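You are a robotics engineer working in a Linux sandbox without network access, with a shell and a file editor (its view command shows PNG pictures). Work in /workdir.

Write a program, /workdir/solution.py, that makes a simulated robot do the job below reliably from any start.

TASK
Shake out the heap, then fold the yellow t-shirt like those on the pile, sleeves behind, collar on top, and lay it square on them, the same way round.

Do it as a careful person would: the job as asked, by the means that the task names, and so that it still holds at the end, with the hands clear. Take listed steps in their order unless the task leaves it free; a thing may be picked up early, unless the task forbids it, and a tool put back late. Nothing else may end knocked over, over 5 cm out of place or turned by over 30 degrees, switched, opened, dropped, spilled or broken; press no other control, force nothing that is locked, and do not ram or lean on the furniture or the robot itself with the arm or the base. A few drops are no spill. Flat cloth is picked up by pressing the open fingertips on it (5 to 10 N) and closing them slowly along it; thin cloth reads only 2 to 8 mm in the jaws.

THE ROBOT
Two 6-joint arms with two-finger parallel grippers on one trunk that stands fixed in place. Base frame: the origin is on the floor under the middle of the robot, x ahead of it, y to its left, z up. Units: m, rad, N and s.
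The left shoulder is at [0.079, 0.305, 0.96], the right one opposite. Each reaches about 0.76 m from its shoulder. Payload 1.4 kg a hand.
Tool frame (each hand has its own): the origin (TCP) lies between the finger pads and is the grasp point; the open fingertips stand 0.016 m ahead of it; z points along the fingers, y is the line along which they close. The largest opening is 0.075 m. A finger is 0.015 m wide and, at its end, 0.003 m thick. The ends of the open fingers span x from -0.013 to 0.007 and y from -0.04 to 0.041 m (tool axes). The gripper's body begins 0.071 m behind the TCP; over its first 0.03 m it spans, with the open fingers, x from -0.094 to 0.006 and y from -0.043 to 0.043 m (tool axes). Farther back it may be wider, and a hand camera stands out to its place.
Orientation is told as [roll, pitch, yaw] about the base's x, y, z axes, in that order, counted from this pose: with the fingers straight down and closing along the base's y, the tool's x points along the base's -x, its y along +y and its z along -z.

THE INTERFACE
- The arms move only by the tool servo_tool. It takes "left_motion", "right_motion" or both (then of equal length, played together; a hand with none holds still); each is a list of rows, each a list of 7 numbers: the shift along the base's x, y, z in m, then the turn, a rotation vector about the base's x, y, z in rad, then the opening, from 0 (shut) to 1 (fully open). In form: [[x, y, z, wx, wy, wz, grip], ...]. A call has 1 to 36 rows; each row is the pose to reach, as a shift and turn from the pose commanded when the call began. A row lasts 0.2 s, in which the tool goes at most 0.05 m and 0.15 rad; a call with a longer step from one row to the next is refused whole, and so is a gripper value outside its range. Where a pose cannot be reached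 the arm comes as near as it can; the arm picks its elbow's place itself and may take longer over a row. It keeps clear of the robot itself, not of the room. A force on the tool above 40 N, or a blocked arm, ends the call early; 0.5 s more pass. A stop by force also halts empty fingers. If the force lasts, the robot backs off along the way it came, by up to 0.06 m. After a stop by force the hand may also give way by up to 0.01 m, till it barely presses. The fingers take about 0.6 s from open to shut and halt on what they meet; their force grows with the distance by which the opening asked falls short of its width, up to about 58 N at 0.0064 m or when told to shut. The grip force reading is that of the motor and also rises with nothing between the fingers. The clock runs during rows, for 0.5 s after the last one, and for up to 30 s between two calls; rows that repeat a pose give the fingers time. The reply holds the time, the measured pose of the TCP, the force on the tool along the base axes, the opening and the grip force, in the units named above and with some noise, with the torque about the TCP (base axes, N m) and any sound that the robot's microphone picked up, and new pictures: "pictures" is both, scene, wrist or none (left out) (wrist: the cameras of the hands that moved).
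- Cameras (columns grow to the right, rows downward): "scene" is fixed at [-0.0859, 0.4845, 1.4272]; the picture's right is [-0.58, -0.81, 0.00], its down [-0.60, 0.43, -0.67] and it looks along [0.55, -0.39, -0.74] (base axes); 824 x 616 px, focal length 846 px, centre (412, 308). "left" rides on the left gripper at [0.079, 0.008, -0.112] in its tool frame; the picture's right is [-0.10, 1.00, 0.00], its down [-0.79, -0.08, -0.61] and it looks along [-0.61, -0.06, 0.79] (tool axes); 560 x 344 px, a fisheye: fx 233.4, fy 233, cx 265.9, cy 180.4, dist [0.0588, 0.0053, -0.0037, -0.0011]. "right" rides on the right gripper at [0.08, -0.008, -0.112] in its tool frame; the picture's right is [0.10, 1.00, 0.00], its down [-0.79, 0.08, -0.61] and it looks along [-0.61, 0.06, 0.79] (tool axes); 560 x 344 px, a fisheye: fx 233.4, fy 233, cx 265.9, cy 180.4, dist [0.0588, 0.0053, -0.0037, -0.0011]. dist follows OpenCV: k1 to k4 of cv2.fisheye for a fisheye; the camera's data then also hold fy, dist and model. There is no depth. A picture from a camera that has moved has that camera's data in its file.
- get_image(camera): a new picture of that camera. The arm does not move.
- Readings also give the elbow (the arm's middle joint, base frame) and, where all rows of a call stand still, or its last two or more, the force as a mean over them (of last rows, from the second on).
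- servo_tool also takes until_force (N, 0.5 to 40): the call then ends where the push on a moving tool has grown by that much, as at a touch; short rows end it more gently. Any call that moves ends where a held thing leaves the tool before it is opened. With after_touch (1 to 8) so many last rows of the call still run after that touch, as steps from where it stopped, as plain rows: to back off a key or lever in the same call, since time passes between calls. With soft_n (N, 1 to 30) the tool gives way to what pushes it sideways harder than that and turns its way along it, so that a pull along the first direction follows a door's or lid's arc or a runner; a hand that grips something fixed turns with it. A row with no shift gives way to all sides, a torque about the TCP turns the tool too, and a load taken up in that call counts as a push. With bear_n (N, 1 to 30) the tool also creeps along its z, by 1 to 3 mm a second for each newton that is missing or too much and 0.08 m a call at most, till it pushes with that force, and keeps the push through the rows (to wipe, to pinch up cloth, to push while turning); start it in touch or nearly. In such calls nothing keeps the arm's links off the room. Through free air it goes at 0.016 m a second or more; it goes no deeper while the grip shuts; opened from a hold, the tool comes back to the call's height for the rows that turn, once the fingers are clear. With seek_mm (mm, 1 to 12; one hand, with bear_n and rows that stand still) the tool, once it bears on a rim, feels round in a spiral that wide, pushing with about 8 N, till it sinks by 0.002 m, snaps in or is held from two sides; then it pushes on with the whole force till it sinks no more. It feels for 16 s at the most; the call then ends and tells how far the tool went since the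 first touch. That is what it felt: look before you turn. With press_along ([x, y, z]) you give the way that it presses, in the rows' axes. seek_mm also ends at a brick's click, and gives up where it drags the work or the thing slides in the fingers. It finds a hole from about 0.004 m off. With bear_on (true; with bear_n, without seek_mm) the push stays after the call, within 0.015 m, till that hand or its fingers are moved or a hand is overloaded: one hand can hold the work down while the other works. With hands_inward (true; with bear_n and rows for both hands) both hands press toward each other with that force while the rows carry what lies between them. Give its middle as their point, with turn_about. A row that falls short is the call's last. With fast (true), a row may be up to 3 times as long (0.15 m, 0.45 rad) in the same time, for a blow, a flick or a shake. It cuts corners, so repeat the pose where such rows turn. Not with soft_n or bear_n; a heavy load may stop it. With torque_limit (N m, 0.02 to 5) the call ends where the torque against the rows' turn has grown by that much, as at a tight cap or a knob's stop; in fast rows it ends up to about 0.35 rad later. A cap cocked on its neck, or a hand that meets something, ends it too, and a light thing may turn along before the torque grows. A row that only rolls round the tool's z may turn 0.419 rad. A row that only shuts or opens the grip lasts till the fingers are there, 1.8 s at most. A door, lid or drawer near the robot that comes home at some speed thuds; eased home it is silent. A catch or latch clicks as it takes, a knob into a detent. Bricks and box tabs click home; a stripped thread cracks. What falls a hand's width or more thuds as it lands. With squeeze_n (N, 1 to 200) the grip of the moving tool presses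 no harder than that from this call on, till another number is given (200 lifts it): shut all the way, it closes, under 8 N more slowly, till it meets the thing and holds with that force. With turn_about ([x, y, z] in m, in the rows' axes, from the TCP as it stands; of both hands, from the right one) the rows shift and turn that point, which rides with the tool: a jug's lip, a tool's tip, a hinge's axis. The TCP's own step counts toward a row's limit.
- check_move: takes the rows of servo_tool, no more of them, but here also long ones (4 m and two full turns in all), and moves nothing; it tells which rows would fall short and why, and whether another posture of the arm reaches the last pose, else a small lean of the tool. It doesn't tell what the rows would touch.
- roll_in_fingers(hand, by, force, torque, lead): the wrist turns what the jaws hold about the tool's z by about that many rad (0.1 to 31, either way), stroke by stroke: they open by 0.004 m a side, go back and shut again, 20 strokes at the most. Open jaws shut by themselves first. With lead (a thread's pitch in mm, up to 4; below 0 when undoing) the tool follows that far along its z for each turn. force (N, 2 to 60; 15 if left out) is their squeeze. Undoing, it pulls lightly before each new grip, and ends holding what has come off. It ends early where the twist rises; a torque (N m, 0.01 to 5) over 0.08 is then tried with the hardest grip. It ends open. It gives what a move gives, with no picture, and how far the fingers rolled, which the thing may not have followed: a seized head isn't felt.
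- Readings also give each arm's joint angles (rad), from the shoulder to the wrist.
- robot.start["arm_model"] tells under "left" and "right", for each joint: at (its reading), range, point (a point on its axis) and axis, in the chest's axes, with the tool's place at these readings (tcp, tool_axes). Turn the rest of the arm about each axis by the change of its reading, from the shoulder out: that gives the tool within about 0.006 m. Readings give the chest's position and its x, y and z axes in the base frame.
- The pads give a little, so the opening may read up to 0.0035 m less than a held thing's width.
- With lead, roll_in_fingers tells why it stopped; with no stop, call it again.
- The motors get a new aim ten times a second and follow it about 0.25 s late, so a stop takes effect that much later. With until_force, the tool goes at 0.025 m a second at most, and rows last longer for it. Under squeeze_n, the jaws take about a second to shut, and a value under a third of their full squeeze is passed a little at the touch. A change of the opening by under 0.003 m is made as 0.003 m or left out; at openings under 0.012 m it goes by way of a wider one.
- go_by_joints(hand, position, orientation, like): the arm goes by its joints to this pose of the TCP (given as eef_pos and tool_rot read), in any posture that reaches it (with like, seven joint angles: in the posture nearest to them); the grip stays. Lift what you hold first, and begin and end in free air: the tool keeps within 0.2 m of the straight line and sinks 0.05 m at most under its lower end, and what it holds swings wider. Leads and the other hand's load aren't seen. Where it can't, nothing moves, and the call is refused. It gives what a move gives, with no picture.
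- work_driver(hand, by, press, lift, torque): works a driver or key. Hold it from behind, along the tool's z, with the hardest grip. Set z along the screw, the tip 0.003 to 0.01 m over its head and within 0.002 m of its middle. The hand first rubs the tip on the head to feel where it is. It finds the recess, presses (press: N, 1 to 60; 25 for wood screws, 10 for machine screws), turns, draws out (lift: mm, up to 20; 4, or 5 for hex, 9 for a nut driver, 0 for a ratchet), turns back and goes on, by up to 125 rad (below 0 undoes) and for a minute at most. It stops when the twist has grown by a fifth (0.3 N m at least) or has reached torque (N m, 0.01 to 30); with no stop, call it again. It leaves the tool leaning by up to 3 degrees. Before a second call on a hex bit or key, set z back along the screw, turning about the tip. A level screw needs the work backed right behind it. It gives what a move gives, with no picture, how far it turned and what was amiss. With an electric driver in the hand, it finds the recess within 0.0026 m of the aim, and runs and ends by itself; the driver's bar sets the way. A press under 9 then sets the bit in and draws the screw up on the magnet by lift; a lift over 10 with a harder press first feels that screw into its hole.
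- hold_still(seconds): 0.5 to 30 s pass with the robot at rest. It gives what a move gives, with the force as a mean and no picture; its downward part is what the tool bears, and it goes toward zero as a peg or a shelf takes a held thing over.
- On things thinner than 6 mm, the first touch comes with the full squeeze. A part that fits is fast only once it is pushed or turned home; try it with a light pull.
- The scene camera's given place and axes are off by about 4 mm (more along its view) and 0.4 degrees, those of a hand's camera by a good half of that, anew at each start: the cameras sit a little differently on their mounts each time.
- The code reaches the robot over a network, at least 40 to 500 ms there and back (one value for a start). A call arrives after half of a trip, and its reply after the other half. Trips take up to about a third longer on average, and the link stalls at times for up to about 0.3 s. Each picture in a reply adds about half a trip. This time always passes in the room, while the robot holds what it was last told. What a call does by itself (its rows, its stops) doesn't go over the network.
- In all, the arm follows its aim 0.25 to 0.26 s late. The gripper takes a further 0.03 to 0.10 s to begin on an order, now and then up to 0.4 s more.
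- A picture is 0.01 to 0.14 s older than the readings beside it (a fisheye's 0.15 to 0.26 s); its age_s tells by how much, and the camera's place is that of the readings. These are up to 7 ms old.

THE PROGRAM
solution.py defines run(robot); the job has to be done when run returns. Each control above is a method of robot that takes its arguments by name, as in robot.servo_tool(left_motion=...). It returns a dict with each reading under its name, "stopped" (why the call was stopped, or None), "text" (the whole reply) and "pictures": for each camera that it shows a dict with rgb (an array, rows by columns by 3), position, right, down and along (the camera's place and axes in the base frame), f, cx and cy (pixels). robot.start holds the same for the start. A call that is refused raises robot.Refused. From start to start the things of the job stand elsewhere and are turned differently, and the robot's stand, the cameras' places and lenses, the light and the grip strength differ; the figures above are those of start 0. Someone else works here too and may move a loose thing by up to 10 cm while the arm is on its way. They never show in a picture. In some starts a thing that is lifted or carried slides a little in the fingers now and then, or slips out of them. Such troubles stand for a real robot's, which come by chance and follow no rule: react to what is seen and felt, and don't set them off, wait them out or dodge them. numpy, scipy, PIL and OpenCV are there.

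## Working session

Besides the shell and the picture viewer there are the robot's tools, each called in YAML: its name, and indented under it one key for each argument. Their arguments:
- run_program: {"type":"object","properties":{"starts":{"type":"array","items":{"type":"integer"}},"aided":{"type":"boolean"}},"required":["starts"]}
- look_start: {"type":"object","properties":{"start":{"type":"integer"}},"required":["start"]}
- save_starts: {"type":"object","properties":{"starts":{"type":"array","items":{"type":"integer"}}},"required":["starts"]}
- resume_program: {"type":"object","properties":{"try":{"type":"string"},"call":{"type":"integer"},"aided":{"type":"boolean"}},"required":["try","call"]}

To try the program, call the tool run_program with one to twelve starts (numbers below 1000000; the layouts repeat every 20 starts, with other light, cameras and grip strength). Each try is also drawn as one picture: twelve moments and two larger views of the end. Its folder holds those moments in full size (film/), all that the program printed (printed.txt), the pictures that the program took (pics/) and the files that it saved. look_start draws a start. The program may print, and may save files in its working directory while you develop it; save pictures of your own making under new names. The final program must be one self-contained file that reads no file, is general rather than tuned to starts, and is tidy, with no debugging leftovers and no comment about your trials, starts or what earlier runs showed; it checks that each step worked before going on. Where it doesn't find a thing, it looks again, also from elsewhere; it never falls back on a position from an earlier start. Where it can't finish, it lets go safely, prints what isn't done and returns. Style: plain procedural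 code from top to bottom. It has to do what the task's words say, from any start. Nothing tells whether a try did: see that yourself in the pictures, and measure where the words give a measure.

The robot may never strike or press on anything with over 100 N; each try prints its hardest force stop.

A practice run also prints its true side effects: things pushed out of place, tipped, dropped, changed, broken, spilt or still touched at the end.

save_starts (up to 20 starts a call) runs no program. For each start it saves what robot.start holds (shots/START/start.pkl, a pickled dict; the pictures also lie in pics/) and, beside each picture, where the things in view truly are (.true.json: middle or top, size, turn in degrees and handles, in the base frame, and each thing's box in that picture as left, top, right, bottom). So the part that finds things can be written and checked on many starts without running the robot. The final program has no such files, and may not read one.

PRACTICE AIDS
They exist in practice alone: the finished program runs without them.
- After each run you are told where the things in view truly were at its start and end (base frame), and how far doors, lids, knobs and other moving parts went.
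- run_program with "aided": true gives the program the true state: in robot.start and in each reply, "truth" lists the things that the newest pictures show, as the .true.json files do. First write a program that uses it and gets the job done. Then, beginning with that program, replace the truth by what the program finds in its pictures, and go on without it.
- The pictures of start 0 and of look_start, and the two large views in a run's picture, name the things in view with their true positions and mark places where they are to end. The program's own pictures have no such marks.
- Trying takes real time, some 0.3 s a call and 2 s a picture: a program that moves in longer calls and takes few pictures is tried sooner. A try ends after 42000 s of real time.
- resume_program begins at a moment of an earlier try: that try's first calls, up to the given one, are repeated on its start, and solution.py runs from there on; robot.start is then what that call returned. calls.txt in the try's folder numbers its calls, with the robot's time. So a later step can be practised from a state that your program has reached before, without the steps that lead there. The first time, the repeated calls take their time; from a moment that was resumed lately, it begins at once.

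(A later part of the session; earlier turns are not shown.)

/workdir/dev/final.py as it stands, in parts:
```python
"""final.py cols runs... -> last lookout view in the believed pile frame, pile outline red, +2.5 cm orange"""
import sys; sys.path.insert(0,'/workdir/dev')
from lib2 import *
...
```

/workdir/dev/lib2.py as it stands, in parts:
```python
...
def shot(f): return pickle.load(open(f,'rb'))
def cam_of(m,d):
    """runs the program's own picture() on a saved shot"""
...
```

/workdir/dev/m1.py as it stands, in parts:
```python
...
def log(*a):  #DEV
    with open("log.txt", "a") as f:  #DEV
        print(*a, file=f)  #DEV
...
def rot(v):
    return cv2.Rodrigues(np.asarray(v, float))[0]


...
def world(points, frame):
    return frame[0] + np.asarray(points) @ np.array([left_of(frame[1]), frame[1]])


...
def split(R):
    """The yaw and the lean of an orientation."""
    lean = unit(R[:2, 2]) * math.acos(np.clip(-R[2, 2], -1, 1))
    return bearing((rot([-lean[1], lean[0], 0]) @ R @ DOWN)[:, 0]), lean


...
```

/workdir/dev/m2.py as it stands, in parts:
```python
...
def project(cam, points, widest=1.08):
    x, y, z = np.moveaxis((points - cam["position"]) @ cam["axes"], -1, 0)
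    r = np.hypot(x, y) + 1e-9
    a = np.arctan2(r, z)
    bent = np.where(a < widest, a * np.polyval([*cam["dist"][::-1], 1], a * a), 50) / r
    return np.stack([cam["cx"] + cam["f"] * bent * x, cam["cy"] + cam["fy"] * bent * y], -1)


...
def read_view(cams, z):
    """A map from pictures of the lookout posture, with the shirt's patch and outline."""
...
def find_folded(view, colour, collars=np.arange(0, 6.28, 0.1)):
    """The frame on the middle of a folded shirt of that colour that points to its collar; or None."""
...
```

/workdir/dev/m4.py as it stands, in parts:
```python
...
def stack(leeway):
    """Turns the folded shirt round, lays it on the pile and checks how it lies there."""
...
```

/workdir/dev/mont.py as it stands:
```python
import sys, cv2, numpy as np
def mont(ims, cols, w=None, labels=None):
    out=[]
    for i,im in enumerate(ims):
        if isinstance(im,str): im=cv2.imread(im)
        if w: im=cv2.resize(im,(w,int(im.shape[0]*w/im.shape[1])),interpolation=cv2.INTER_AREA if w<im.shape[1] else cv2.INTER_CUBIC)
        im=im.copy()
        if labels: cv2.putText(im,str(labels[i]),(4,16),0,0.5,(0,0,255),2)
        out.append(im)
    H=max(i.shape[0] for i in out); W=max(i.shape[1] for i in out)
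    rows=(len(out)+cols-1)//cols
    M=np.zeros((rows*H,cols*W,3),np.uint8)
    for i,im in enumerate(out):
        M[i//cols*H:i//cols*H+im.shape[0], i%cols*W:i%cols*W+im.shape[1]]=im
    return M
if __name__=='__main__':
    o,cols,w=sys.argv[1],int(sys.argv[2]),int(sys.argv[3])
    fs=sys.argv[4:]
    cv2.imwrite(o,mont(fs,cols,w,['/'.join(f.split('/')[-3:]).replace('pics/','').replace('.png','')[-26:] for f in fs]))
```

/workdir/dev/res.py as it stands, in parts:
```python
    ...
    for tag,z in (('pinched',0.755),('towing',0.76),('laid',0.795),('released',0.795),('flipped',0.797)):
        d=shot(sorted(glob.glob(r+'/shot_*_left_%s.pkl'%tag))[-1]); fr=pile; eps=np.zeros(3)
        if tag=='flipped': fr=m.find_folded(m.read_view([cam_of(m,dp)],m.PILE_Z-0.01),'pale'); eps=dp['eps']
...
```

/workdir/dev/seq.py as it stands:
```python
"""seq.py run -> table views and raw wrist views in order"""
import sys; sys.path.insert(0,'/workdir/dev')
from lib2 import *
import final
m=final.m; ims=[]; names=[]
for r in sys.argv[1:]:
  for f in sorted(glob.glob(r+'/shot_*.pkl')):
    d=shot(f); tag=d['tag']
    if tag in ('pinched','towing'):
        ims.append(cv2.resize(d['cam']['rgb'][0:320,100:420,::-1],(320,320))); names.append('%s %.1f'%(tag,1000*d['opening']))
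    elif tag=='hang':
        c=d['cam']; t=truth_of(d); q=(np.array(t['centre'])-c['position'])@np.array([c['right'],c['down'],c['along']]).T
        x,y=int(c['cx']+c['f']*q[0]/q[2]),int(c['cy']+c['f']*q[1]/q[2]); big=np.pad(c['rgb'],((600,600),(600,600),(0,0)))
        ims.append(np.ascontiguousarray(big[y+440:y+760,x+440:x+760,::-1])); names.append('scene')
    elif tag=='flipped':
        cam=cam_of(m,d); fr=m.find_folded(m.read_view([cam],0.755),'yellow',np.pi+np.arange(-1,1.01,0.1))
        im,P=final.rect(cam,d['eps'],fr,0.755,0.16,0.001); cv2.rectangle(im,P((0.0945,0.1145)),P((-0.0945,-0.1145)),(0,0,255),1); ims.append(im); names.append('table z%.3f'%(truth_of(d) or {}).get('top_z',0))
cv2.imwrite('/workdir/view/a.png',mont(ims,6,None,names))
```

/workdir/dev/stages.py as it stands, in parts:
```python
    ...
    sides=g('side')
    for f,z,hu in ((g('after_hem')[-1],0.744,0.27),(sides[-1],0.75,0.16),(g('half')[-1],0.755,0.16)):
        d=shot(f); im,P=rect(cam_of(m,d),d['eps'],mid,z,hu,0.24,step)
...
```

View /workdir/view/a.png

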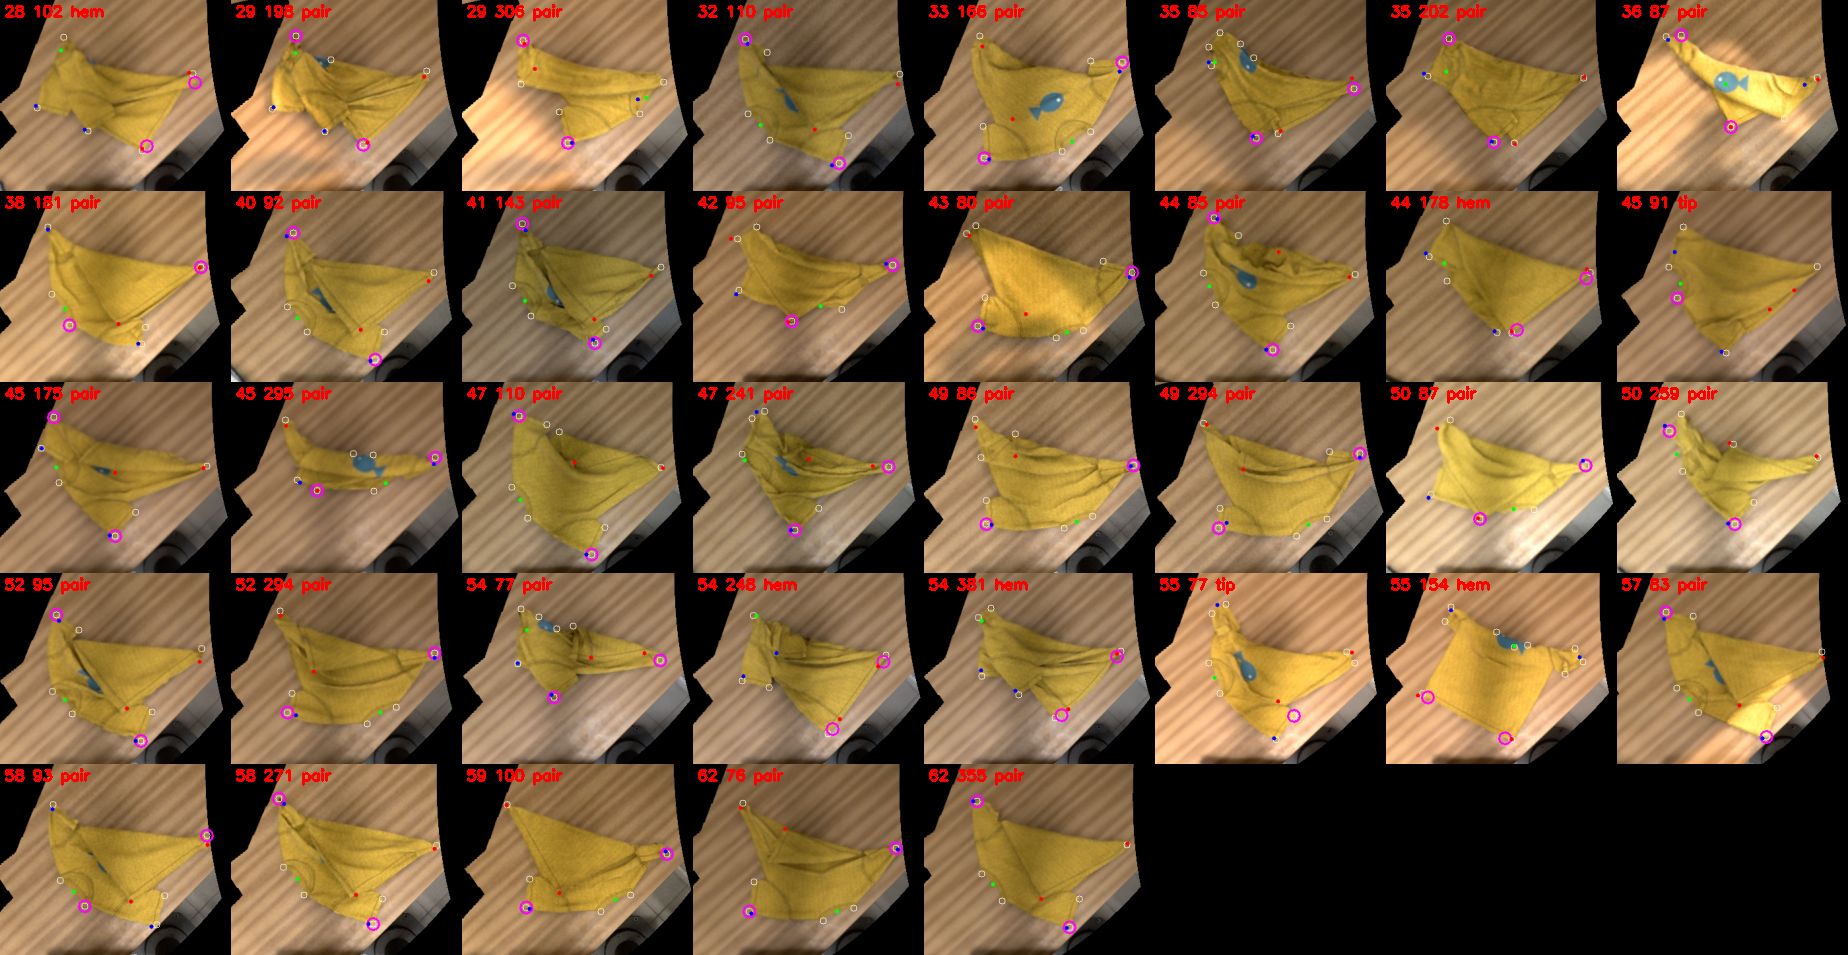

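```bash
cd /workdir && for r in 028_start29 028_start33 028_start38 042_start45 042_start47 042_start58 042_start62; do echo "=== $r"; grep -B7 -E "TROUBLE.*(slipped|left the tool)" runs/$r/log.txt | grep -E "t=|TROUBLE" | sed -E 's/err \[[^]]*\] \[[^]]*\]//; s/\([0-9]+s\)//' | cut -c1-170; done
```

```text
=== 028_start29
  t=78.0  left to [0.513 0.522 0.753] y-0.5 [ 0.2 -0.2]  F [5.6, 3.7, 12.2] open 0.0461   
  t=78.0  right to [0.407 0.074 0.751] y-0.4 [0.1 0.1]  F [5.0, 3.9, 14.3] open 0.0458   
  t=84.3  left to [0.501 0.502 0.753] y-0.5 [ 0.2 -0.2]  F [3.4, 4.1, 12.2] open 0.0013   
  t=84.3  right to [0.416 0.095 0.751] y-0.4 [0.1 0.1]  F [-3.3, -6.2, 12.6] open 0.0045   
  t=87.6  left to [0.314 0.501 1.21 ] y-0.6 [0.5 0.5]  F [-2.3, -2.6, -6.6] open 0.001   
  t=87.6  right to [0.206 0.099 1.21 ] y-0.4 [0.2 0.6]  F [3.9, 5.3, 6.6] open 0.0038   
TROUBLE the shirt slipped out of the fingers
=== 028_start33
  t=41.7  left to [0.416 0.51  0.816] y-0.1 [-0.  -0.1]  F [0.8, 0.8, 1.5] open 0.0511   
  t=43.5  left to [0.396 0.514 0.751] y-0.1 [-0.  -0.1]  F [-2.3, -2.0, 12.8] open 0.0509   
  t=45.3  left to [0.394 0.489 0.751] y-0.1 [-0.  -0.1]  F [-2.8, 0.9, 10.6] open 0.0017   
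  t=48.6  left to [0.42 0.6  1.34] y0.0 [1. 1.]  F [-4.2, -2.2, -8.6] open 0.0012   
TROUBLE the shirt slipped out of the fingers
=== 028_start38
  t=80.6  left to [0.319 0.522 1.21 ] y-0.5 [0.5 0.5]  F [-3.7, -0.6, -4.8] open 0.0015   
  t=80.6  right to [0.201 0.078 1.21 ] y-0.3 [0.2 0.6]  F [-2.0, -5.1, -7.5] open 0.0023   
  t=83.3  left to [0.319 0.522 1.21 ] y-0.5 [0.5 0.5]  F [-2.1, -2.3, -5.4] open 0.0015   
  t=83.3  right to [0.201 0.078 1.21 ] y-0.3 [0.2 0.6]  F [-1.5, -3.8, -6.2] open 0.0023   
  t=87.0  left to [0.609 0.409 0.772] y-0.5 [0.3 0.2]  F [-10.2, 0.3, 1.5] open 0.0011   
  t=87.0  right to [ 0.491 -0.035  0.772] y-0.3 [-0.1  0.3]  F [-6.6, -1.7, 2.5] open 0.0023   
TROUBLE the shirt slipped out of the fingers
=== 042_start45
  t=197.5  left to [0.613 0.442 0.833] y-0.1 [ 0.6 -0.2]  F [-0.2, -0.5, -3.1] open 0.0521   
  t=200.2  left to [0.615 0.438 0.755] y-0.5 [ 0.5 -0.3]  F [-10.2, -3.2, 8.9] open 0.0719   
  t=201.9  left to [0.598 0.406 0.755] y-0.5 [ 0.5 -0.3]  F [5.9, 4.7, 6.3] open 0.0027   
  t=205.0  left to [0.307 0.475 1.21 ] y0.4 [0.6 0.5]  F [-0.4, 0.0, -0.2] open 0.0026 stopped in row 8 (right hand): the held thing left the tool; the commanded pose is 
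  t=205.0  right to [0.213 0.125 1.21 ] y2.6 [0.3 0.7]  F [1.2, 2.0, 1.9] open 0.0003 stopped in row 8 (right hand): the held thing left the tool; the commanded pose is n
TROUBLE a move was stopped: stopped in row 8 (right hand): the held thing left the tool; the commanded pose is now the measured one
=== 042_start47
  t=143.9  right to [0.277 0.163 0.753] y1.4 [0.1 0.2]  F [-3.0, -7.0, 12.2] open 0.0397   
  t=144.8  left to [0.329 0.419 0.759] y1.3 [ 0.1 -0.2]  F [2.8, 3.9, 0.5] open 0.04   
  t=145.6  left to [0.329 0.419 0.753] y1.3 [ 0.1 -0.2]  F [-2.3, 3.2, 14.2] open 0.04   
  t=147.8  left to [0.348 0.415 0.753] y1.3 [ 0.1 -0.2]  F [-4.1, -0.4, 8.3] open 0.0017   
  t=147.8  right to [0.297 0.158 0.753] y1.4 [0.1 0.2]  F [-3.5, -4.5, 10.9] open 0.0029   
  t=151.4  left to [0.711 0.266 1.23 ] y1.1 [1.5 0. ]  F [-10.8, 2.4, -6.0] open 0.0   
  t=151.4  right to [0.607 0.012 1.23 ] y1.2 [1.3 0.7]  F [-9.2, -6.3, -7.8] open 0.0029   
TROUBLE the shirt slipped out of the fingers
  t=365.1  right to [0.213 0.163 0.755] y-0.9 [-0.1  0.3]  F [-1.2, -4.1, 5.9] open 0.0406   
  t=366.0  left to [0.318 0.411 0.761] y1.1 [ 0.  -0.2]  F [1.9, 2.3, -2.8] open 0.0397   
  t=366.9  left to [0.318 0.411 0.755] y1.1 [ 0.  -0.2]  F [-1.9, -1.0, 12.0] open 0.0397   
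  t=368.6  left to [0.336 0.403 0.755] y1.1 [ 0.  -0.2]  F [-3.7, -0.4, 7.3] open 0.0017   
  t=368.6  right to [0.228 0.175 0.755] y-0.9 [-0.1  0.3]  F [-5.1, -5.5, 4.2] open 0.0026   
  t=372.7  left to [0.711 0.266 1.23 ] y1.2 [1.4 0.5]  F [-2.3, 0.8, 1.5] open 0.0003   
  t=372.7  right to [0.607 0.012 1.23 ] y-0.8 [1.2 0.6]  F [-10.4, -4.6, -8.2] open 0.0026   
TROUBLE the shirt slipped out of the fingers
=== 042_start58
  t=168.4  left to [0.674 0.446 0.833] y0.2 [0.7 0.1]  F [-7.5, -1.9, -1.1] open 0.0524   
  t=170.7  left to [0.653 0.452 0.755] y0.2 [ 0.6 -0.1]  F [-10.2, -2.5, 11.2] open 0.0592   
  t=172.5  left to [0.657 0.422 0.755] y0.2 [ 0.6 -0.1]  F [6.9, 4.1, 3.4] open 0.0013   
  t=176.0  left to [0.316 0.511 1.21 ] y0.8 [0.5 0.6]  F [-2.9, -4.4, -7.5] open 0.0004   
  t=176.0  right to [0.204 0.089 1.21 ] y-0.4 [0.2 0.6]  F [-1.7, -5.3, -8.3] open 0.0013   
TROUBLE the shirt slipped out of the fingers
=== 042_start62
  t=271.2  right to [0.246 0.245 0.755] y1.3 [0.2 0.4]  F [1.5, 3.7, 11.1] open 0.0441   
  t=272.1  left to [0.295 0.368 0.763] y1.2 [-0.  -0.3]  F [2.8, 2.9, -2.0] open 0.0437   
  t=272.9  left to [0.295 0.368 0.757] y1.2 [-0.  -0.3]  F [1.2, 2.1, 14.5] open 0.0437   
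  t=274.5  left to [0.316 0.359 0.757] y1.2 [-0.  -0.3]  F [0.0, 0.7, 4.4] open 0.0021   
  t=274.5  right to [0.267 0.239 0.755] y1.3 [0.2 0.4]  F [-3.9, -8.1, 5.2] open 0.0018   
  t=278.1  left to [0.581 0.239 0.786] y1.1 [ 0.2 -0.2]  F [-11.7, -0.7, 1.5] open 0.0021   
  t=278.1  right to [0.536 0.125 0.781] y1.3 [0.2 0.9]  F [4.2, 3.1, -0.2] open 0.0   
TROUBLE the shirt slipped out of the fingers
```

```bash
cd /workdir && cat > /tmp/t26.py <<'EOF'
import re,glob,numpy as np,collections
rows=[]
for r in sorted(glob.glob('runs/028_start*')+glob.glob('runs/042_start*')):
    mv=None; cur={}; 
    def flush():
        for h,v in cur.items():
            if len(v)>1: rows.append((r[-2:],mv,h,v))
        cur.clear()
    for l in open(r+'/log.txt'):
        if l.startswith('MOVE'): flush(); mv=l.split()[1]
        m=re.match(r'  t=([\d.]+) \S+ (\w+) to \[\s*(\S+)\s+(\S+)\s+([\d.]+)\s*\].*open ([\d.]+)',l)
        if m:
            h,o=m[2],float(m[6])
            if o<0.0072 and not (mv and abs(o-0.0075)<0.0004 and float(m[5])>0.9 and h not in cur): cur.setdefault(h,[]).append(o)
            elif h in cur:
                v=cur.pop(h)
                if len(v)>1: rows.append((r[-2:],mv,h,v))
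    flush()
B=collections.defaultdict(lambda:[0,0])
for r,mv,h,v in rows:
    b=min(int(v[0]*1e4)//2*2,30); B[b][0]+=1; B[b][1]+=min(v)<0.0005
    if min(v)<0.0005 or v[0]<0.002: print(r,mv,h,[round(x*1e3,1) for x in v])
for b in sorted(B): print(b/10,B[b])
EOF
python3 /tmp/t26.py
```

```text
28 sleeve left [1.8, 1.8]
28 corner left [1.6, 1.6]
29 pair left [1.3, 1.0]
32 corner left [1.8, 0.0]
33 tip left [1.7, 1.2]
35 pair right [1.8, 1.8, 1.8, 1.8]
36 pair right [1.5, 1.5, 1.5, 1.5]
36 hem left [1.9, 1.9, 1.9, 1.9]
38 pair left [1.5, 1.5, 1.5, 1.1]
38 tip left [1.9, 1.9, 1.9, 1.9]
38 pair left [1.9, 1.9, 1.9, 1.9]
41 pair left [1.5, 1.5, 1.5, 1.5]
42 change left [1.6, 1.6, 1.6, 1.4, 1.4]
44 half left [1.9, 1.9]
45 tip left [1.5, 1.2, 1.3, 1.3]
45 pair right [2.3, 0.3]
45 pair right [1.6, 1.6, 1.6, 1.6]
45 pair left [1.8, 1.6, 1.6, 1.6]
45 pair right [1.8, 1.8, 1.8, 1.6]
47 hem left [1.7, 0.0]
47 pair left [1.7, 1.7, 1.7, 1.7]
47 hem left [1.7, 0.3]
49 tip left [1.8, 1.4, 1.4, 1.4]
49 sleeve left [1.4, 1.1]
49 sleeve left [1.8, 1.8]
50 hem left [1.9, 1.9, 1.9, 1.9]
50 pair right [1.9, 1.6, 1.6, 1.6]
50 hem left [1.9, 1.9, 1.9, 1.9]
55 half left [1.7, 1.7]
58 tip left [1.9, 1.9, 1.9, 1.9]
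58 pair left [1.6, 1.3, 1.5, 1.6]
58 pair left [1.3, 0.4]
58 pair right [1.5, 1.3, 1.3]
58 tip left [1.9, 1.9, 1.9, 1.9]
58 pair right [1.8, 1.8, 1.8, 1.8]
58 pair left [1.8, 1.6, 1.6, 1.6]
58 corner left [1.9, 1.9]
58 sleeve left [1.9, 1.9]
59 pair left [1.7, 1.7, 1.7, 1.7]
59 hem left [1.7, 1.4, 1.4, 1.4]
62 hem right [1.8, 1.8, 1.8, 1.8]
62 half right [1.8, 0.0]
62 change left [1.8, 1.4, 1.4, 1.4, 1.4]
1.2 [2, 1]
1.4 [6, 0]
1.6 [11, 2]
1.8 [23, 2]
2.0 [32, 0]
2.2 [87, 1]
2.4 [31, 0]
2.6 [60, 0]
2.8 [52, 0]
3.0 [252, 0]
```

```bash
cd /workdir && cat > dev/stages2.py <<'EOF'
"""stages2.py runs... -> flat, sides done, half, flipped, launch, hanging for each run (rows)"""
import sys; sys.path.insert(0,'/workdir/dev')
from lib2 import *
import final
m=final.m
def rect(cam,turn,fr,z,hu,hw,step):
    pts=m.world(np.stack(np.meshgrid(-np.arange(-hu,hu,step),-np.arange(-hw,hw,step)),-1),fr)
    P=(np.dstack([pts,np.full(pts.shape[:2],z)])-cam['tcp'])@m.rot(cam['axes']@turn)+cam['tcp']
    pix=m.project(cam,P).astype(np.float32)
    return np.ascontiguousarray(cv2.remap(cam['rgb'],pix[...,0],pix[...,1],cv2.INTER_CUBIC)[...,::-1]), (lambda q:(int((hu-q[0])/step),int((hw-q[1])/step)))
rows=[]
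for r in sys.argv[1:]:
    g=lambda t:sorted(glob.glob(r+'/shot_*_left_%s.pkl'%t))
    if not g('half'): continue
    row=[]; step=0.0018; fh=g('half')[0]
    dh=shot(fh); fr=dh['frame']; mid=(m.world([0,0.21],fr),fr[1])
    for f,z,hu in (([f for f in g('after_hem') if f<fh][-1],0.744,0.27),([f for f in g('side') if f<fh][-1],0.75,0.15),(fh,0.755,0.15)):
        d=shot(f); im,P=rect(cam_of(m,d),d['eps'],mid,z,hu,0.24,step)
        cv2.rectangle(im,P((0.0945,0.215)),P((-0.0945,-0.21)),(0,0,255),1); row.append(im)
    for k,f in enumerate(g('flipped')[:3]):
        d=shot(f); cam=cam_of(m,d); z=0.79 if d['pose'][0][1]>0.5 and d['q'][0]>1.1 else 0.755
        fo=m.find_folded(m.read_view([cam],z),'yellow')
        if not fo: continue
        im,P=rect(cam,d['eps'],fo,z,0.15,0.24*0.6,step*0.6); cv2.rectangle(im,P((0.0945,0.1145)),P((-0.0945,-0.1145)),(0,0,255),1); row.append(im[:row[0].shape[0]])
    row=np.hstack([cv2.resize(i,(i.shape[1],row[0].shape[0])) for i in row]); cv2.putText(row,r.split('/')[-1],(4,14),0,0.5,(0,0,255),1); rows.append(row)
W=max(r.shape[1] for r in rows)
cv2.imwrite('/workdir/view/a.png',np.vstack([np.pad(r,((0,0),(0,W-r.shape[1]),(0,0))) for r in rows]))
EOF
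python3 dev/stages2.py runs/042_start{59,49,44,50,55,57,58}
```

```text
(no output)
```

View /workdir/view/a.png

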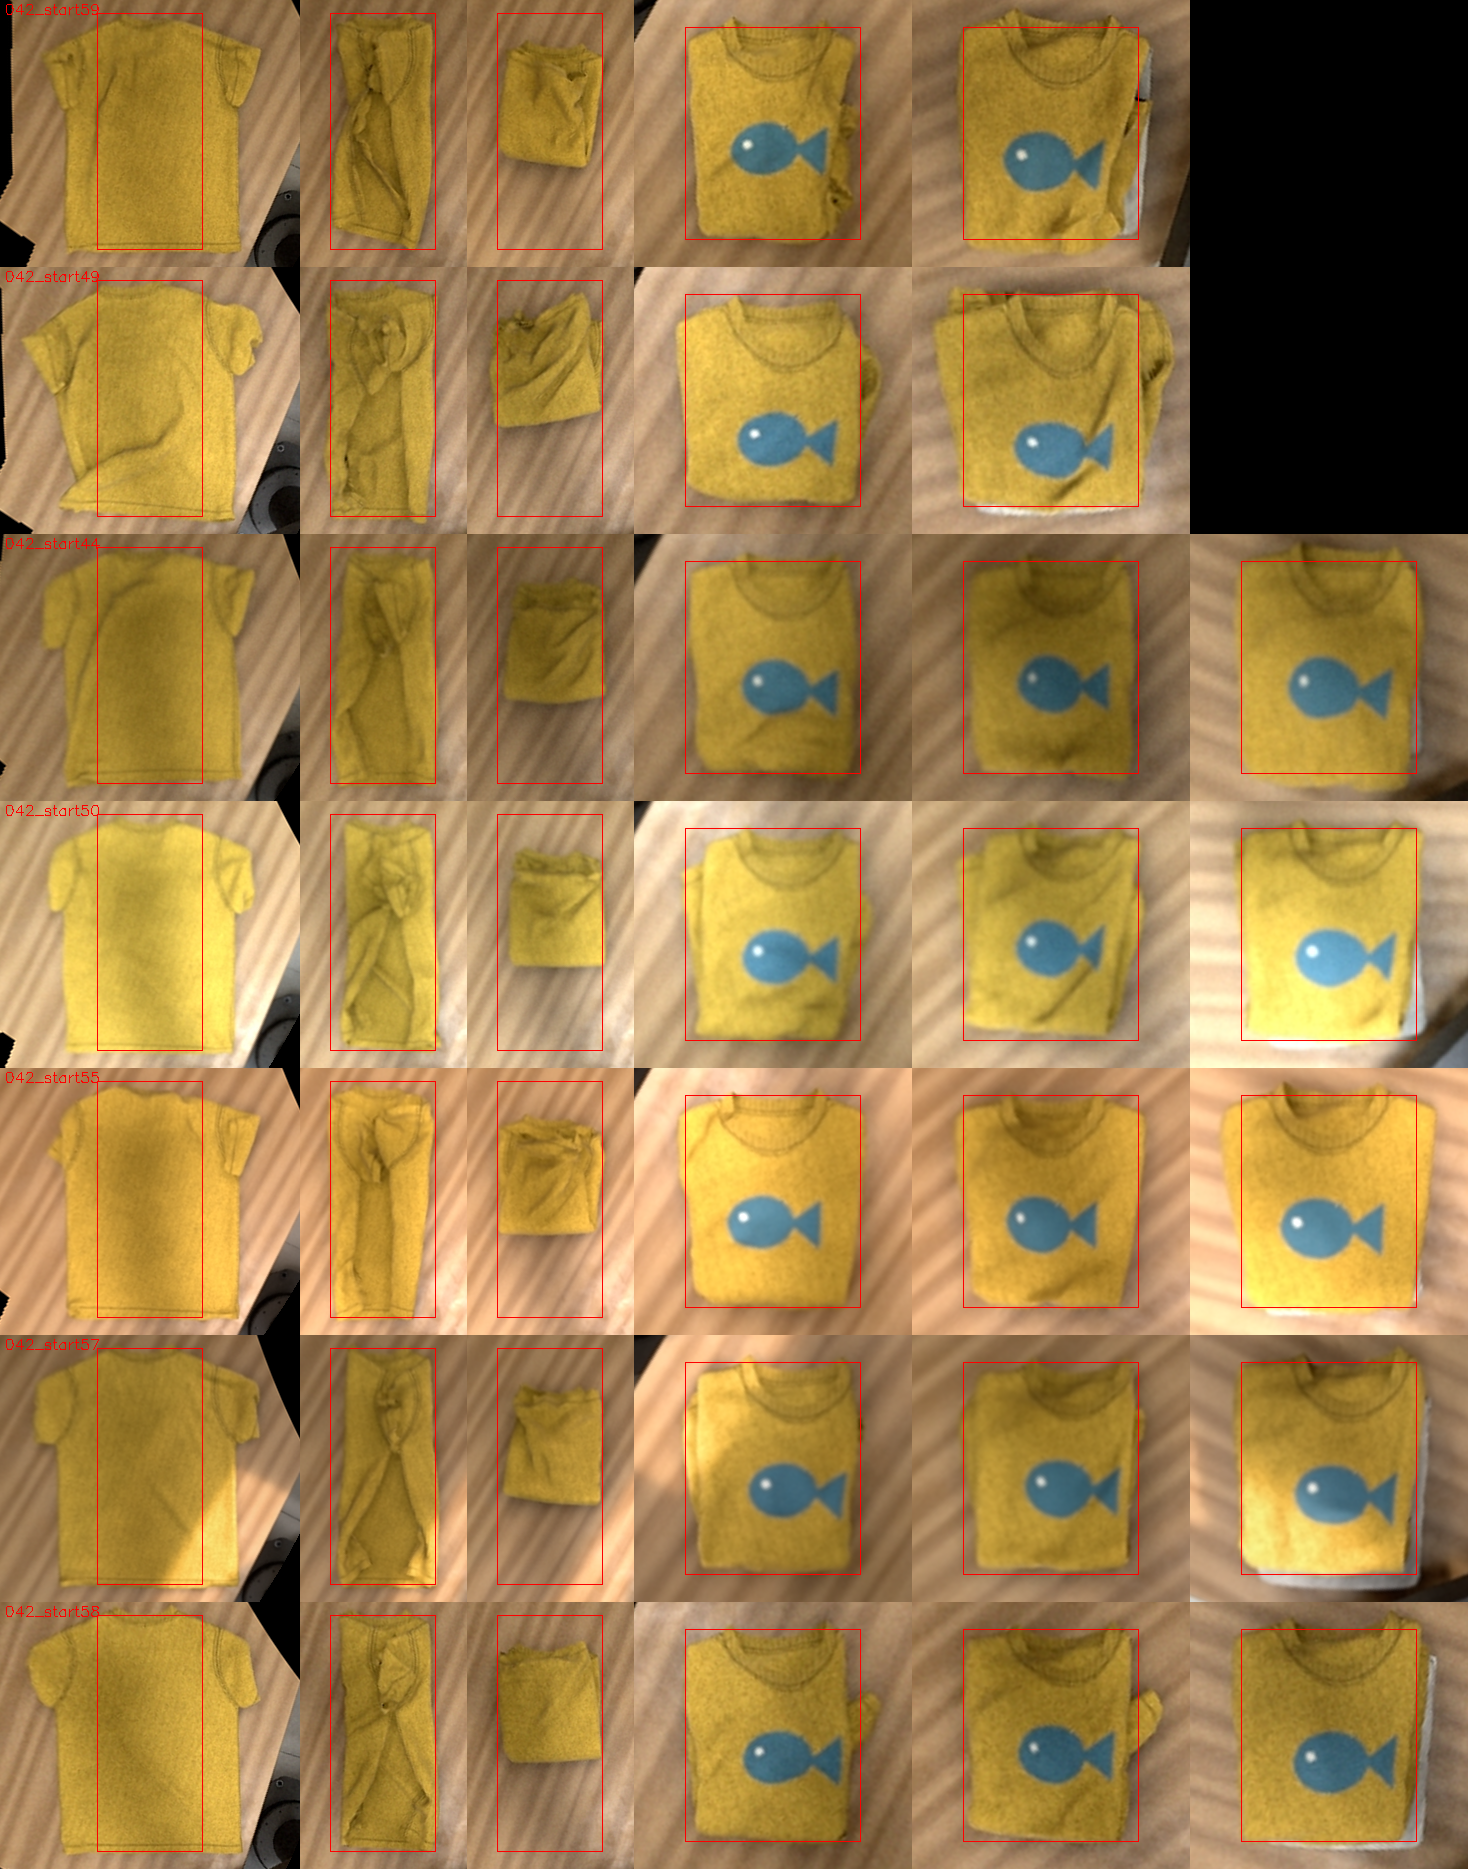

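```bash
cd /workdir && for s in 59 49 44 50 55 57 58 62; do echo "== $s"; grep -E "WIDTHS|MOVE (corner|sleeve|tuck)|LENGTH|AXIS" runs/042_start$s/log.txt | cut -c1-150; done
```

```text
== 59
WIDTHS 1 [0.156 0.157 0.155 0.181 0.189] corner [0.156 0.023] sleeve [0.198 0.349] widest [0.198 0.349]
MOVE corner 1 [0.156 0.028]
WIDTHS 1 [0.096 0.114 0.136 0.181 0.173] corner [0.096 0.025] sleeve [0.197 0.339] widest [0.197 0.339]
MOVE sleeve 1 [0.197 0.339]
WIDTHS 1 [0.072 0.096 0.085 0.074 0.086] corner [0.072 0.034] sleeve [0.088 0.386] widest [0.096 0.1  ]
WIDTHS -1 [0.156 0.156 0.156 0.183 0.195] corner [-0.156  0.023] sleeve [-0.195  0.353] widest [-0.195  0.353]
MOVE corner -1 [-0.156  0.028]
WIDTHS -1 [0.097 0.111 0.138 0.185 0.174] corner [-0.097  0.024] sleeve [-0.196  0.34 ] widest [-0.196  0.34 ]
MOVE sleeve -1 [-0.196  0.34 ]
WIDTHS -1 [0.066 0.082 0.086 0.085 0.089] corner [-0.066  0.025] sleeve [-0.089  0.343] widest [-0.089  0.314]
AXIS [0.012 0.03 ] [-0.001  0.35 ]
LENGTH 0.4075555411802631 0.2890666494163157
== 49
WIDTHS 1 [0.16  0.146 0.171 0.232 0.171] corner [0.16  0.022] sleeve [0.233 0.309] widest [0.233 0.309]
MOVE corner 1 [0.16  0.028]
WIDTHS 1 [0.109 0.147 0.17  0.23  0.169] corner [0.109 0.032] sleeve [0.231 0.31 ] widest [0.231 0.31 ]
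MOVE sleeve 1 [0.231 0.31 ]
WIDTHS 1 [0.11  0.118 0.103 0.11  0.113] corner [0.11 0.03] sleeve [0.114 0.337] widest [0.124 0.066]
MOVE tuck 1 [0.124 0.065]
WIDTHS 1 [0.095 0.106 0.105 0.111 0.111] corner [0.095 0.023] sleeve [0.111 0.302] widest [0.111 0.277]
MOVE tuck 1 [0.109 0.277]
WIDTHS 1 [0.098 0.111 0.099 0.103 0.111] corner [0.098 0.023] sleeve [0.111 0.36 ] widest [0.111 0.153]
WIDTHS -1 [0.152 0.155 0.151 0.185 0.189] corner [-0.153  0.023] sleeve [-0.202  0.331] widest [-0.202  0.331]
MOVE corner -1 [-0.153  0.028]
WIDTHS -1 [0.152 0.156 0.151 0.184 0.187] corner [-0.152  0.024] sleeve [-0.2    0.332] widest [-0.2    0.332]
MOVE corner -1 [-0.152  0.028]
WIDTHS -1 [0.115 0.129 0.145 0.184 0.189] corner [-0.115  0.023] sleeve [-0.201  0.329] widest [-0.201  0.329]
MOVE sleeve -1 [-0.201  0.329]
WIDTHS -1 [0.078 0.084 0.09  0.089 0.096] corner [-0.078  0.024] sleeve [-0.096  0.369] widest [-0.096  0.369]
AXIS [0.01 0.03] [0.006 0.35 ]
LENGTH 0.4187173769392376 0.30246085232708514
== 44
WIDTHS 1 [0.162 0.154 0.156 0.192 0.183] corner [0.162 0.023] sleeve [0.195 0.281] widest [0.195 0.281]
MOVE corner 1 [0.162 0.028]
WIDTHS 1 [0.095 0.109 0.133 0.188 0.171] corner [0.095 0.024] sleeve [0.188 0.305] widest [0.188 0.305]
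MOVE sleeve 1 [0.188 0.305]
WIDTHS 1 [0.091 0.099 0.089 0.077 0.076] corner [0.091 0.023] sleeve [0.089 0.219] widest [0.099 0.087]
WIDTHS -1 [0.155 0.157 0.154 0.174 0.19 ] corner [-0.156  0.024] sleeve [-0.191  0.361] widest [-0.191  0.361]
MOVE corner -1 [-0.156  0.028]
WIDTHS -1 [0.101 0.118 0.137 0.176 0.19 ] corner [-0.101  0.024] sleeve [-0.191  0.356] widest [-0.191  0.356]
MOVE sleeve -1 [-0.191  0.356]
WIDTHS -1 [0.094 0.095 0.094 0.089 0.09 ] corner [-0.094  0.024] sleeve [-0.093  0.302] widest [-0.097  0.123]
AXIS [-0.001  0.03 ] [-0.006  0.35 ]
LENGTH 0.4190967404851671 0.30291608858220054
== 50
WIDTHS 1 [0.15  0.155 0.155 0.183 0.172] corner [0.15  0.023] sleeve [0.183 0.3  ] widest [0.183 0.3  ]
MOVE corner 1 [0.15  0.028]
WIDTHS 1 [0.088 0.11  0.136 0.182 0.17 ] corner [0.088 0.023] sleeve [0.182 0.307] widest [0.182 0.307]
MOVE sleeve 1 [0.182 0.307]
WIDTHS 1 [0.079 0.074 0.068 0.072 0.074] corner [0.079 0.025] sleeve [0.074 0.339] widest [0.081 0.052]
WIDTHS -1 [0.151 0.152 0.154 0.188 0.179] corner [-0.151  0.024] sleeve [-0.189  0.297] widest [-0.189  0.297]
MOVE corner -1 [-0.151  0.028]
WIDTHS -1 [0.099 0.112 0.14  0.185 0.164] corner [-0.099  0.025] sleeve [-0.186  0.303] widest [-0.186  0.303]
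MOVE sleeve -1 [-0.186  0.303]
WIDTHS -1 [0.101 0.099 0.095 0.091 0.09 ] corner [-0.101  0.021] sleeve [-0.094  0.281] widest [-0.1    0.112]
AXIS [-0.01  0.03] [-0.009  0.35 ]
LENGTH 0.41370623987680455 0.29644748785216546
== 55
WIDTHS 1 [0.155 0.155 0.156 0.188 0.163] corner [0.155 0.023] sleeve [0.188 0.302] widest [0.188 0.302]
MOVE corner 1 [0.155 0.028]
WIDTHS 1 [0.095 0.108 0.128 0.191 0.16 ] corner [0.095 0.024] sleeve [0.191 0.292] widest [0.191 0.292]
MOVE sleeve 1 [0.191 0.292]
WIDTHS 1 [0.093 0.096 0.098 0.1   0.101] corner [0.093 0.023] sleeve [0.102 0.311] widest [0.102 0.293]
WIDTHS -1 [0.155 0.156 0.157 0.18  0.193] corner [-0.155  0.024] sleeve [-0.194  0.353] widest [-0.194  0.353]
MOVE corner -1 [-0.155  0.028]
WIDTHS -1 [0.103 0.115 0.137 0.182 0.172] corner [-0.103  0.025] sleeve [-0.194  0.343] widest [-0.194  0.343]
MOVE sleeve -1 [-0.194  0.343]
WIDTHS -1 [0.056 0.067 0.079 0.086 0.088] corner [-0.056  0.024] sleeve [-0.09   0.339] widest [-0.09   0.339]
AXIS [0.017 0.03 ] [0.007 0.35 ]
LENGTH 0.41763028097802934 0.3011563371736352
== 57
WIDTHS 1 [0.159 0.161 0.162 0.206 0.2  ] corner [0.159 0.024] sleeve [0.206 0.302] widest [0.206 0.302]
MOVE corner 1 [0.159 0.028]
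WIDTHS 1 [0.091 0.109 0.141 0.202 0.193] corner [0.091 0.025] sleeve [0.203 0.314] widest [0.203 0.314]
MOVE sleeve 1 [0.203 0.314]
WIDTHS 1 [0.086 0.081 0.077 0.073 0.071] corner [0.086 0.023] sleeve [0.077 0.255] widest [0.087 0.059]
WIDTHS -1 [0.162 0.16  0.159 0.198 0.197] corner [-0.162  0.023] sleeve [-0.201  0.315] widest [-0.201  0.315]
MOVE corner -1 [-0.162  0.028]
WIDTHS -1 [0.102 0.117 0.131 0.194 0.182] corner [-0.102  0.023] sleeve [-0.199  0.334] widest [-0.199  0.334]
MOVE sleeve -1 [-0.199  0.334]
WIDTHS -1 [0.094 0.096 0.096 0.088 0.085] corner [-0.094  0.024] sleeve [-0.095  0.226] widest [-0.098  0.122]
AXIS [-0.005  0.03 ] [-0.006  0.35 ]
LENGTH 0.431390773602221 0.3176689283226652
== 58
WIDTHS 1 [0.161 0.162 0.165 0.209 0.213] corner [0.161 0.024] sleeve [0.216 0.341] widest [0.216 0.341]
MOVE corner 1 [0.161 0.028]
WIDTHS 1 [0.1   0.12  0.143 0.206 0.209] corner [0.1   0.023] sleeve [0.217 0.336] widest [0.217 0.336]
MOVE sleeve 1 [0.217 0.336]
WIDTHS 1 [0.081 0.077 0.07  0.076 0.079] corner [0.081 0.023] sleeve [0.081 0.373] widest [0.081 0.327]
WIDTHS -1 [0.163 0.163 0.162 0.196 0.184] corner [-0.163  0.024] sleeve [-0.201  0.28 ] widest [-0.201  0.28 ]
MOVE corner -1 [-0.163  0.028]
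WIDTHS -1 [0.098 0.114 0.132 0.188 0.182] corner [-0.098  0.023] sleeve [-0.19   0.295] widest [-0.19   0.295]
MOVE sleeve -1 [-0.19   0.295]
WIDTHS -1 [0.094 0.098 0.093 0.084 0.086] corner [-0.094  0.024] sleeve [-0.092  0.225] widest [-0.099  0.102]
AXIS [-0.009  0.03 ] [-0.002  0.35 ]
LENGTH 0.42934281020060033 0.31521137224072043
== 62
WIDTHS 1 [0.154 0.155 0.158 0.231 0.184] corner [0.154 0.024] sleeve [0.238 0.323] widest [0.238 0.323]
MOVE corner 1 [0.154 0.028]
WIDTHS 1 [0.098 0.118 0.145 0.238 0.16 ] corner [0.098 0.024] sleeve [0.238 0.305] widest [0.238 0.305]
MOVE sleeve 1 [0.238 0.305]
WIDTHS 1 [0.078 0.079 0.081 0.085 0.092] corner [0.078 0.024] sleeve [0.094 0.384] widest [0.094 0.384]
WIDTHS -1 [0.156 0.155 0.155 0.179 0.192] corner [-0.156  0.022] sleeve [-0.195  0.352] widest [-0.195  0.352]
MOVE corner -1 [-0.156  0.028]
WIDTHS -1 [0.095 0.109 0.139 0.186 0.153] corner [-0.095  0.023] sleeve [-0.196  0.334] widest [-0.196  0.334]
MOVE sleeve -1 [-0.196  0.334]
WIDTHS -1 [0.059 0.069 0.077 0.084 0.09 ] corner [-0.059  0.024] sleeve [-0.09   0.356] widest [-0.09   0.356]
AXIS [0.008 0.03 ] [-0.001  0.35 ]
LENGTH 0.41256514445501347 0.29507817334601616
```

```bash
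cd /workdir && cat dev/lay.py; python3 dev/seq.py runs/042_start{44,50,55,57,58} 2>&1 | tail -3; grep -h -A14 "MOVE lay" runs/042_start50/log.txt runs/042_start57/log.txt runs/042_start44/log.txt | cut -c1-200
```

```text
"""lay.py runs -> the folded shirt on its way to the pile"""
import sys; sys.path.insert(0,'/workdir/dev')
from lib2 import *
import final
m=final.m; ims=[]; names=[]
def add(cam,eps,fr,z,name,box=True):
    im,P=final.rect(cam,eps,fr,z,0.17,0.001)
    if box: cv2.rectangle(im,P((0.0945,0.1145)),P((-0.0945,-0.1145)),(0,0,255),1)
    ims.append(im); names.append(name)
for r in sys.argv[1:]:
  pile=close=None
  for f in sorted(glob.glob(r+'/shot_*_left_*.pkl')):
    d=shot(f); cam=cam_of(m,d); p,R=d['pose']; tag=d['tag']
    if tag=='pile': pile=m.find_folded(m.read_view([cam],m.PILE_Z-0.01),'pale') or pile
    elif tag=='pileclose':
        c=m.colours(m.from_above(cam,m.PILE_Z-0.008)); close=m.fit_folded((c['pale']|c['blue'])*1.0-c['wood'],[pile],0.04)[1]; add(cam,np.zeros(3),close,m.PILE_Z-0.008,'close')
    elif tag in ('pinched','towing'):
        way=m.heading(m.split(R)[0]-np.pi/2); add(cam,np.zeros(3),(p[:2]+0.07*way,way),0.78,'%s %.1f'%(tag,1000*d['opening']),False)
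    elif tag=='released': add(cam,np.zeros(3),close,0.797,tag)
    elif tag=='flipped':
        if m.azimuth('left',p)>1.0: add(cam,d['eps'],pile,0.797,'final')
        else:
            fr=m.find_folded(m.read_view([cam],0.755),'yellow')
            if fr: add(cam,d['eps'],fr,0.755,'table')
    elif tag=='after': add(cam,d['eps'],pile,0.775,tag)
cv2.imwrite('/workdir/view/a.png',mont(ims,5,None,names))
                                       ~~~~~~~^^^^^^^^^^^^^^^^^^^^^^^^^^^^^^^^^^^^^^
  File "joined", line 116, in world
TypeError: 'NoneType' object is not subscriptable
MOVE lay
PINCH left (array([0.338, 0.43 ]), array([1.   , 0.012])) (1.5568565700630639, array([ 0.087, -0.56 ])) r 0.320 opening 0.070
  t=482.2 (5s) left to [0.353 0.428 0.82 ] y1.6 [ 0.1 -0.6] err [-0.001  0.001  0.   ] [-0.004  0.017  0.001] F [-3.3, -3.2, 2.3] open 0.0698   
shift left [-0.002 -0.   ] agree 0.98
eps [-0.001 -0.016 -0.035]
  t=484.8 (18s) left to [0.351 0.428 0.758] y1.6 [ 0.1 -0.6] err [ 0.001 -0.001  0.008] [-0.024 -0.014  0.014] F [-0.1, 3.4, 13.3] open 0.0696   
  t=486.8 (53s) left to [0.386 0.429 0.758] y1.6 [ 0.1 -0.6] err [-0.001 -0.006  0.009] [-0.048 -0.01   0.008] F [-0.4, 2.7, 7.8] open 0.0079   
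    folded white t-shirt [0.048, 0.572, 0.771] -40.0 0
    folded blue t-shirt [0.05, 0.586, 0.75] -42.0 0
SNAP 64 pinched left [[0.539, 0.539, 0.746], [0.504, 0.384, 0.746], [0.487, 0.413, 0.743], [0.478, 0.496, 0.748]] [0.552, 0.438, 0.742] 0.25 0.782
  t=490.2 (77s) left to [0.452 0.423 1.007] y1.5 [ 0.4 -0.6] err [ 0.001  0.001 -0.005] [0.004 0.013 0.002] F [0.1, -0.5, -2.6] open 0.0078   
SNAP 65 towing left [[0.473, 0.522, 0.807], [0.477, 0.4, 0.829], [0.439, 0.436, 0.854], [0.464, 0.5, 0.875]] [0.495, 0.442, 0.813] 0.11 1.016
  t=494.6 (71s) left to [0.161 0.637 1.001] y2.3 [ 0.7 -0.1] err [-0.003 -0.003  0.004] [ 0.026 -0.004 -0.019] F [0.4, -4.1, -2.6] open 0.0076   
    folded white t-shirt [0.048, 0.572, 0.771] -40.0 0
    folded blue t-shirt [0.05, 0.586, 0.75] -42.0 0
--
MOVE lay
PINCH left (array([0.332, 0.432]), array([0.999, 0.038])) (1.5826575588389333, array([ 0.101, -0.557])) r 0.316 opening 0.070
  t=283.2 (6s) left to [0.347 0.431 0.82 ] y1.6 [ 0.1 -0.6] err [ 0.001 -0.     0.001] [0.005 0.007 0.007] F [0.0, 0.0, 1.4] open 0.0698   
shift left [0.002 0.002] agree 0.96
eps [-0.016 -0.025  0.038]
  t=285.0 (35s) left to [0.349 0.433 0.758] y1.6 [ 0.1 -0.6] err [-0.    -0.002  0.007] [-0.031 -0.016  0.009] F [-2.1, 0.2, 10.5] open 0.0698   
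  t=286.6 (68s) left to [0.384 0.435 0.758] y1.6 [ 0.1 -0.6] err [-0.007 -0.007  0.011] [-0.061  0.019  0.002] F [-5.3, -1.7, 9.9] open 0.0087   
    folded white t-shirt [0.049, 0.563, 0.771] -23.0 0
    folded blue t-shirt [0.049, 0.574, 0.75] -26.0 0
SNAP 43 pinched left [[0.521, 0.549, 0.748], [0.521, 0.408, 0.749], [0.454, 0.455, 0.753], [0.487, 0.484, 0.75]] [0.546, 0.443, 0.742] 0.24 0.782
  t=289.8 (88s) left to [0.444 0.429 1.008] y1.5 [ 0.3 -0.6] err [-0.003  0.002 -0.006] [-0.001  0.011 -0.003] F [0.5, 1.1, -2.5] open 0.0081   
SNAP 44 towing left [[0.451, 0.547, 0.819], [0.452, 0.438, 0.794], [0.443, 0.463, 0.889], [0.435, 0.501, 0.864]] [0.48, 0.465, 0.809] 0.11 1.016
  t=293.9 (176s) left to [0.119 0.68  1.003] y2.6 [0.7 0.1] err [ 0.001 -0.004  0.004] [ 0.011  0.007 -0.009] F [2.1, -6.2, -2.1] open 0.0077   
    folded white t-shirt [0.049, 0.563, 0.771] -23.0 0
    folded blue t-shirt [0.049, 0.574, 0.75] -26.0 0
--
MOVE lay
PINCH left (array([0.32 , 0.434]), array([ 0.999, -0.046])) (1.4986235133843389, array([ 0.054, -0.564])) r 0.305 opening 0.070
  t=416.0 (7s) left to [0.335 0.432 0.82 ] y1.5 [ 0.1 -0.6] err [-0.001 -0.002  0.003] [0.001 0.01  0.   ] F [0.4, 0.6, 2.3] open 0.0706   
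shift left [ 0.002 -0.002] agree 0.97
eps [ 0.032 -0.025  0.049]
  t=417.8 (29s) left to [0.337 0.43  0.758] y1.5 [ 0.1 -0.6] err [0.    0.002 0.004] [-0.016  0.006  0.009] F [-1.3, 1.3, 9.1] open 0.0703   
  t=419.4 (53s) left to [0.372 0.428 0.758] y1.5 [ 0.1 -0.6] err [-0.004 -0.003  0.005] [-0.047  0.013  0.003] F [-4.7, -2.2, 6.2] open 0.0086   
    folded white t-shirt [0.089, 0.601, 0.771] -22.0 0
    folded blue t-shirt [0.09, 0.611, 0.75] -24.0 0
SNAP 59 pinched left [[0.506, 0.528, 0.742], [0.477, 0.408, 0.743], [0.454, 0.42, 0.759], [0.492, 0.471, 0.747]] [0.554, 0.428, 0.742] 0.25 0.788
  t=422.4 (94s) left to [0.434 0.421 1.003] y1.4 [ 0.3 -0.6] err [ 0.     0.004 -0.006] [0.006 0.014 0.004] F [-0.2, 0.0, -4.1] open 0.0084   
    folded white t-shirt [0.089, 0.601, 0.771] -22.0 0
SNAP 60 towing left [[0.445, 0.5, 0.823], [0.452, 0.43, 0.844], [0.451, 0.427, 0.885], [0.434, 0.471, 0.856]] [0.478, 0.436, 0.797] 0.1 1.02
  t=426.3 (159s) left to [0.164 0.697 1.017] y2.6 [0.7 0.1] err [-0.003 -0.003 -0.001] [ 0.016 -0.001 -0.02 ] F [0.4, -6.9, -1.6] open 0.0082   
    folded white t-shirt [0.089, 0.601, 0.771] -22.0 0
```

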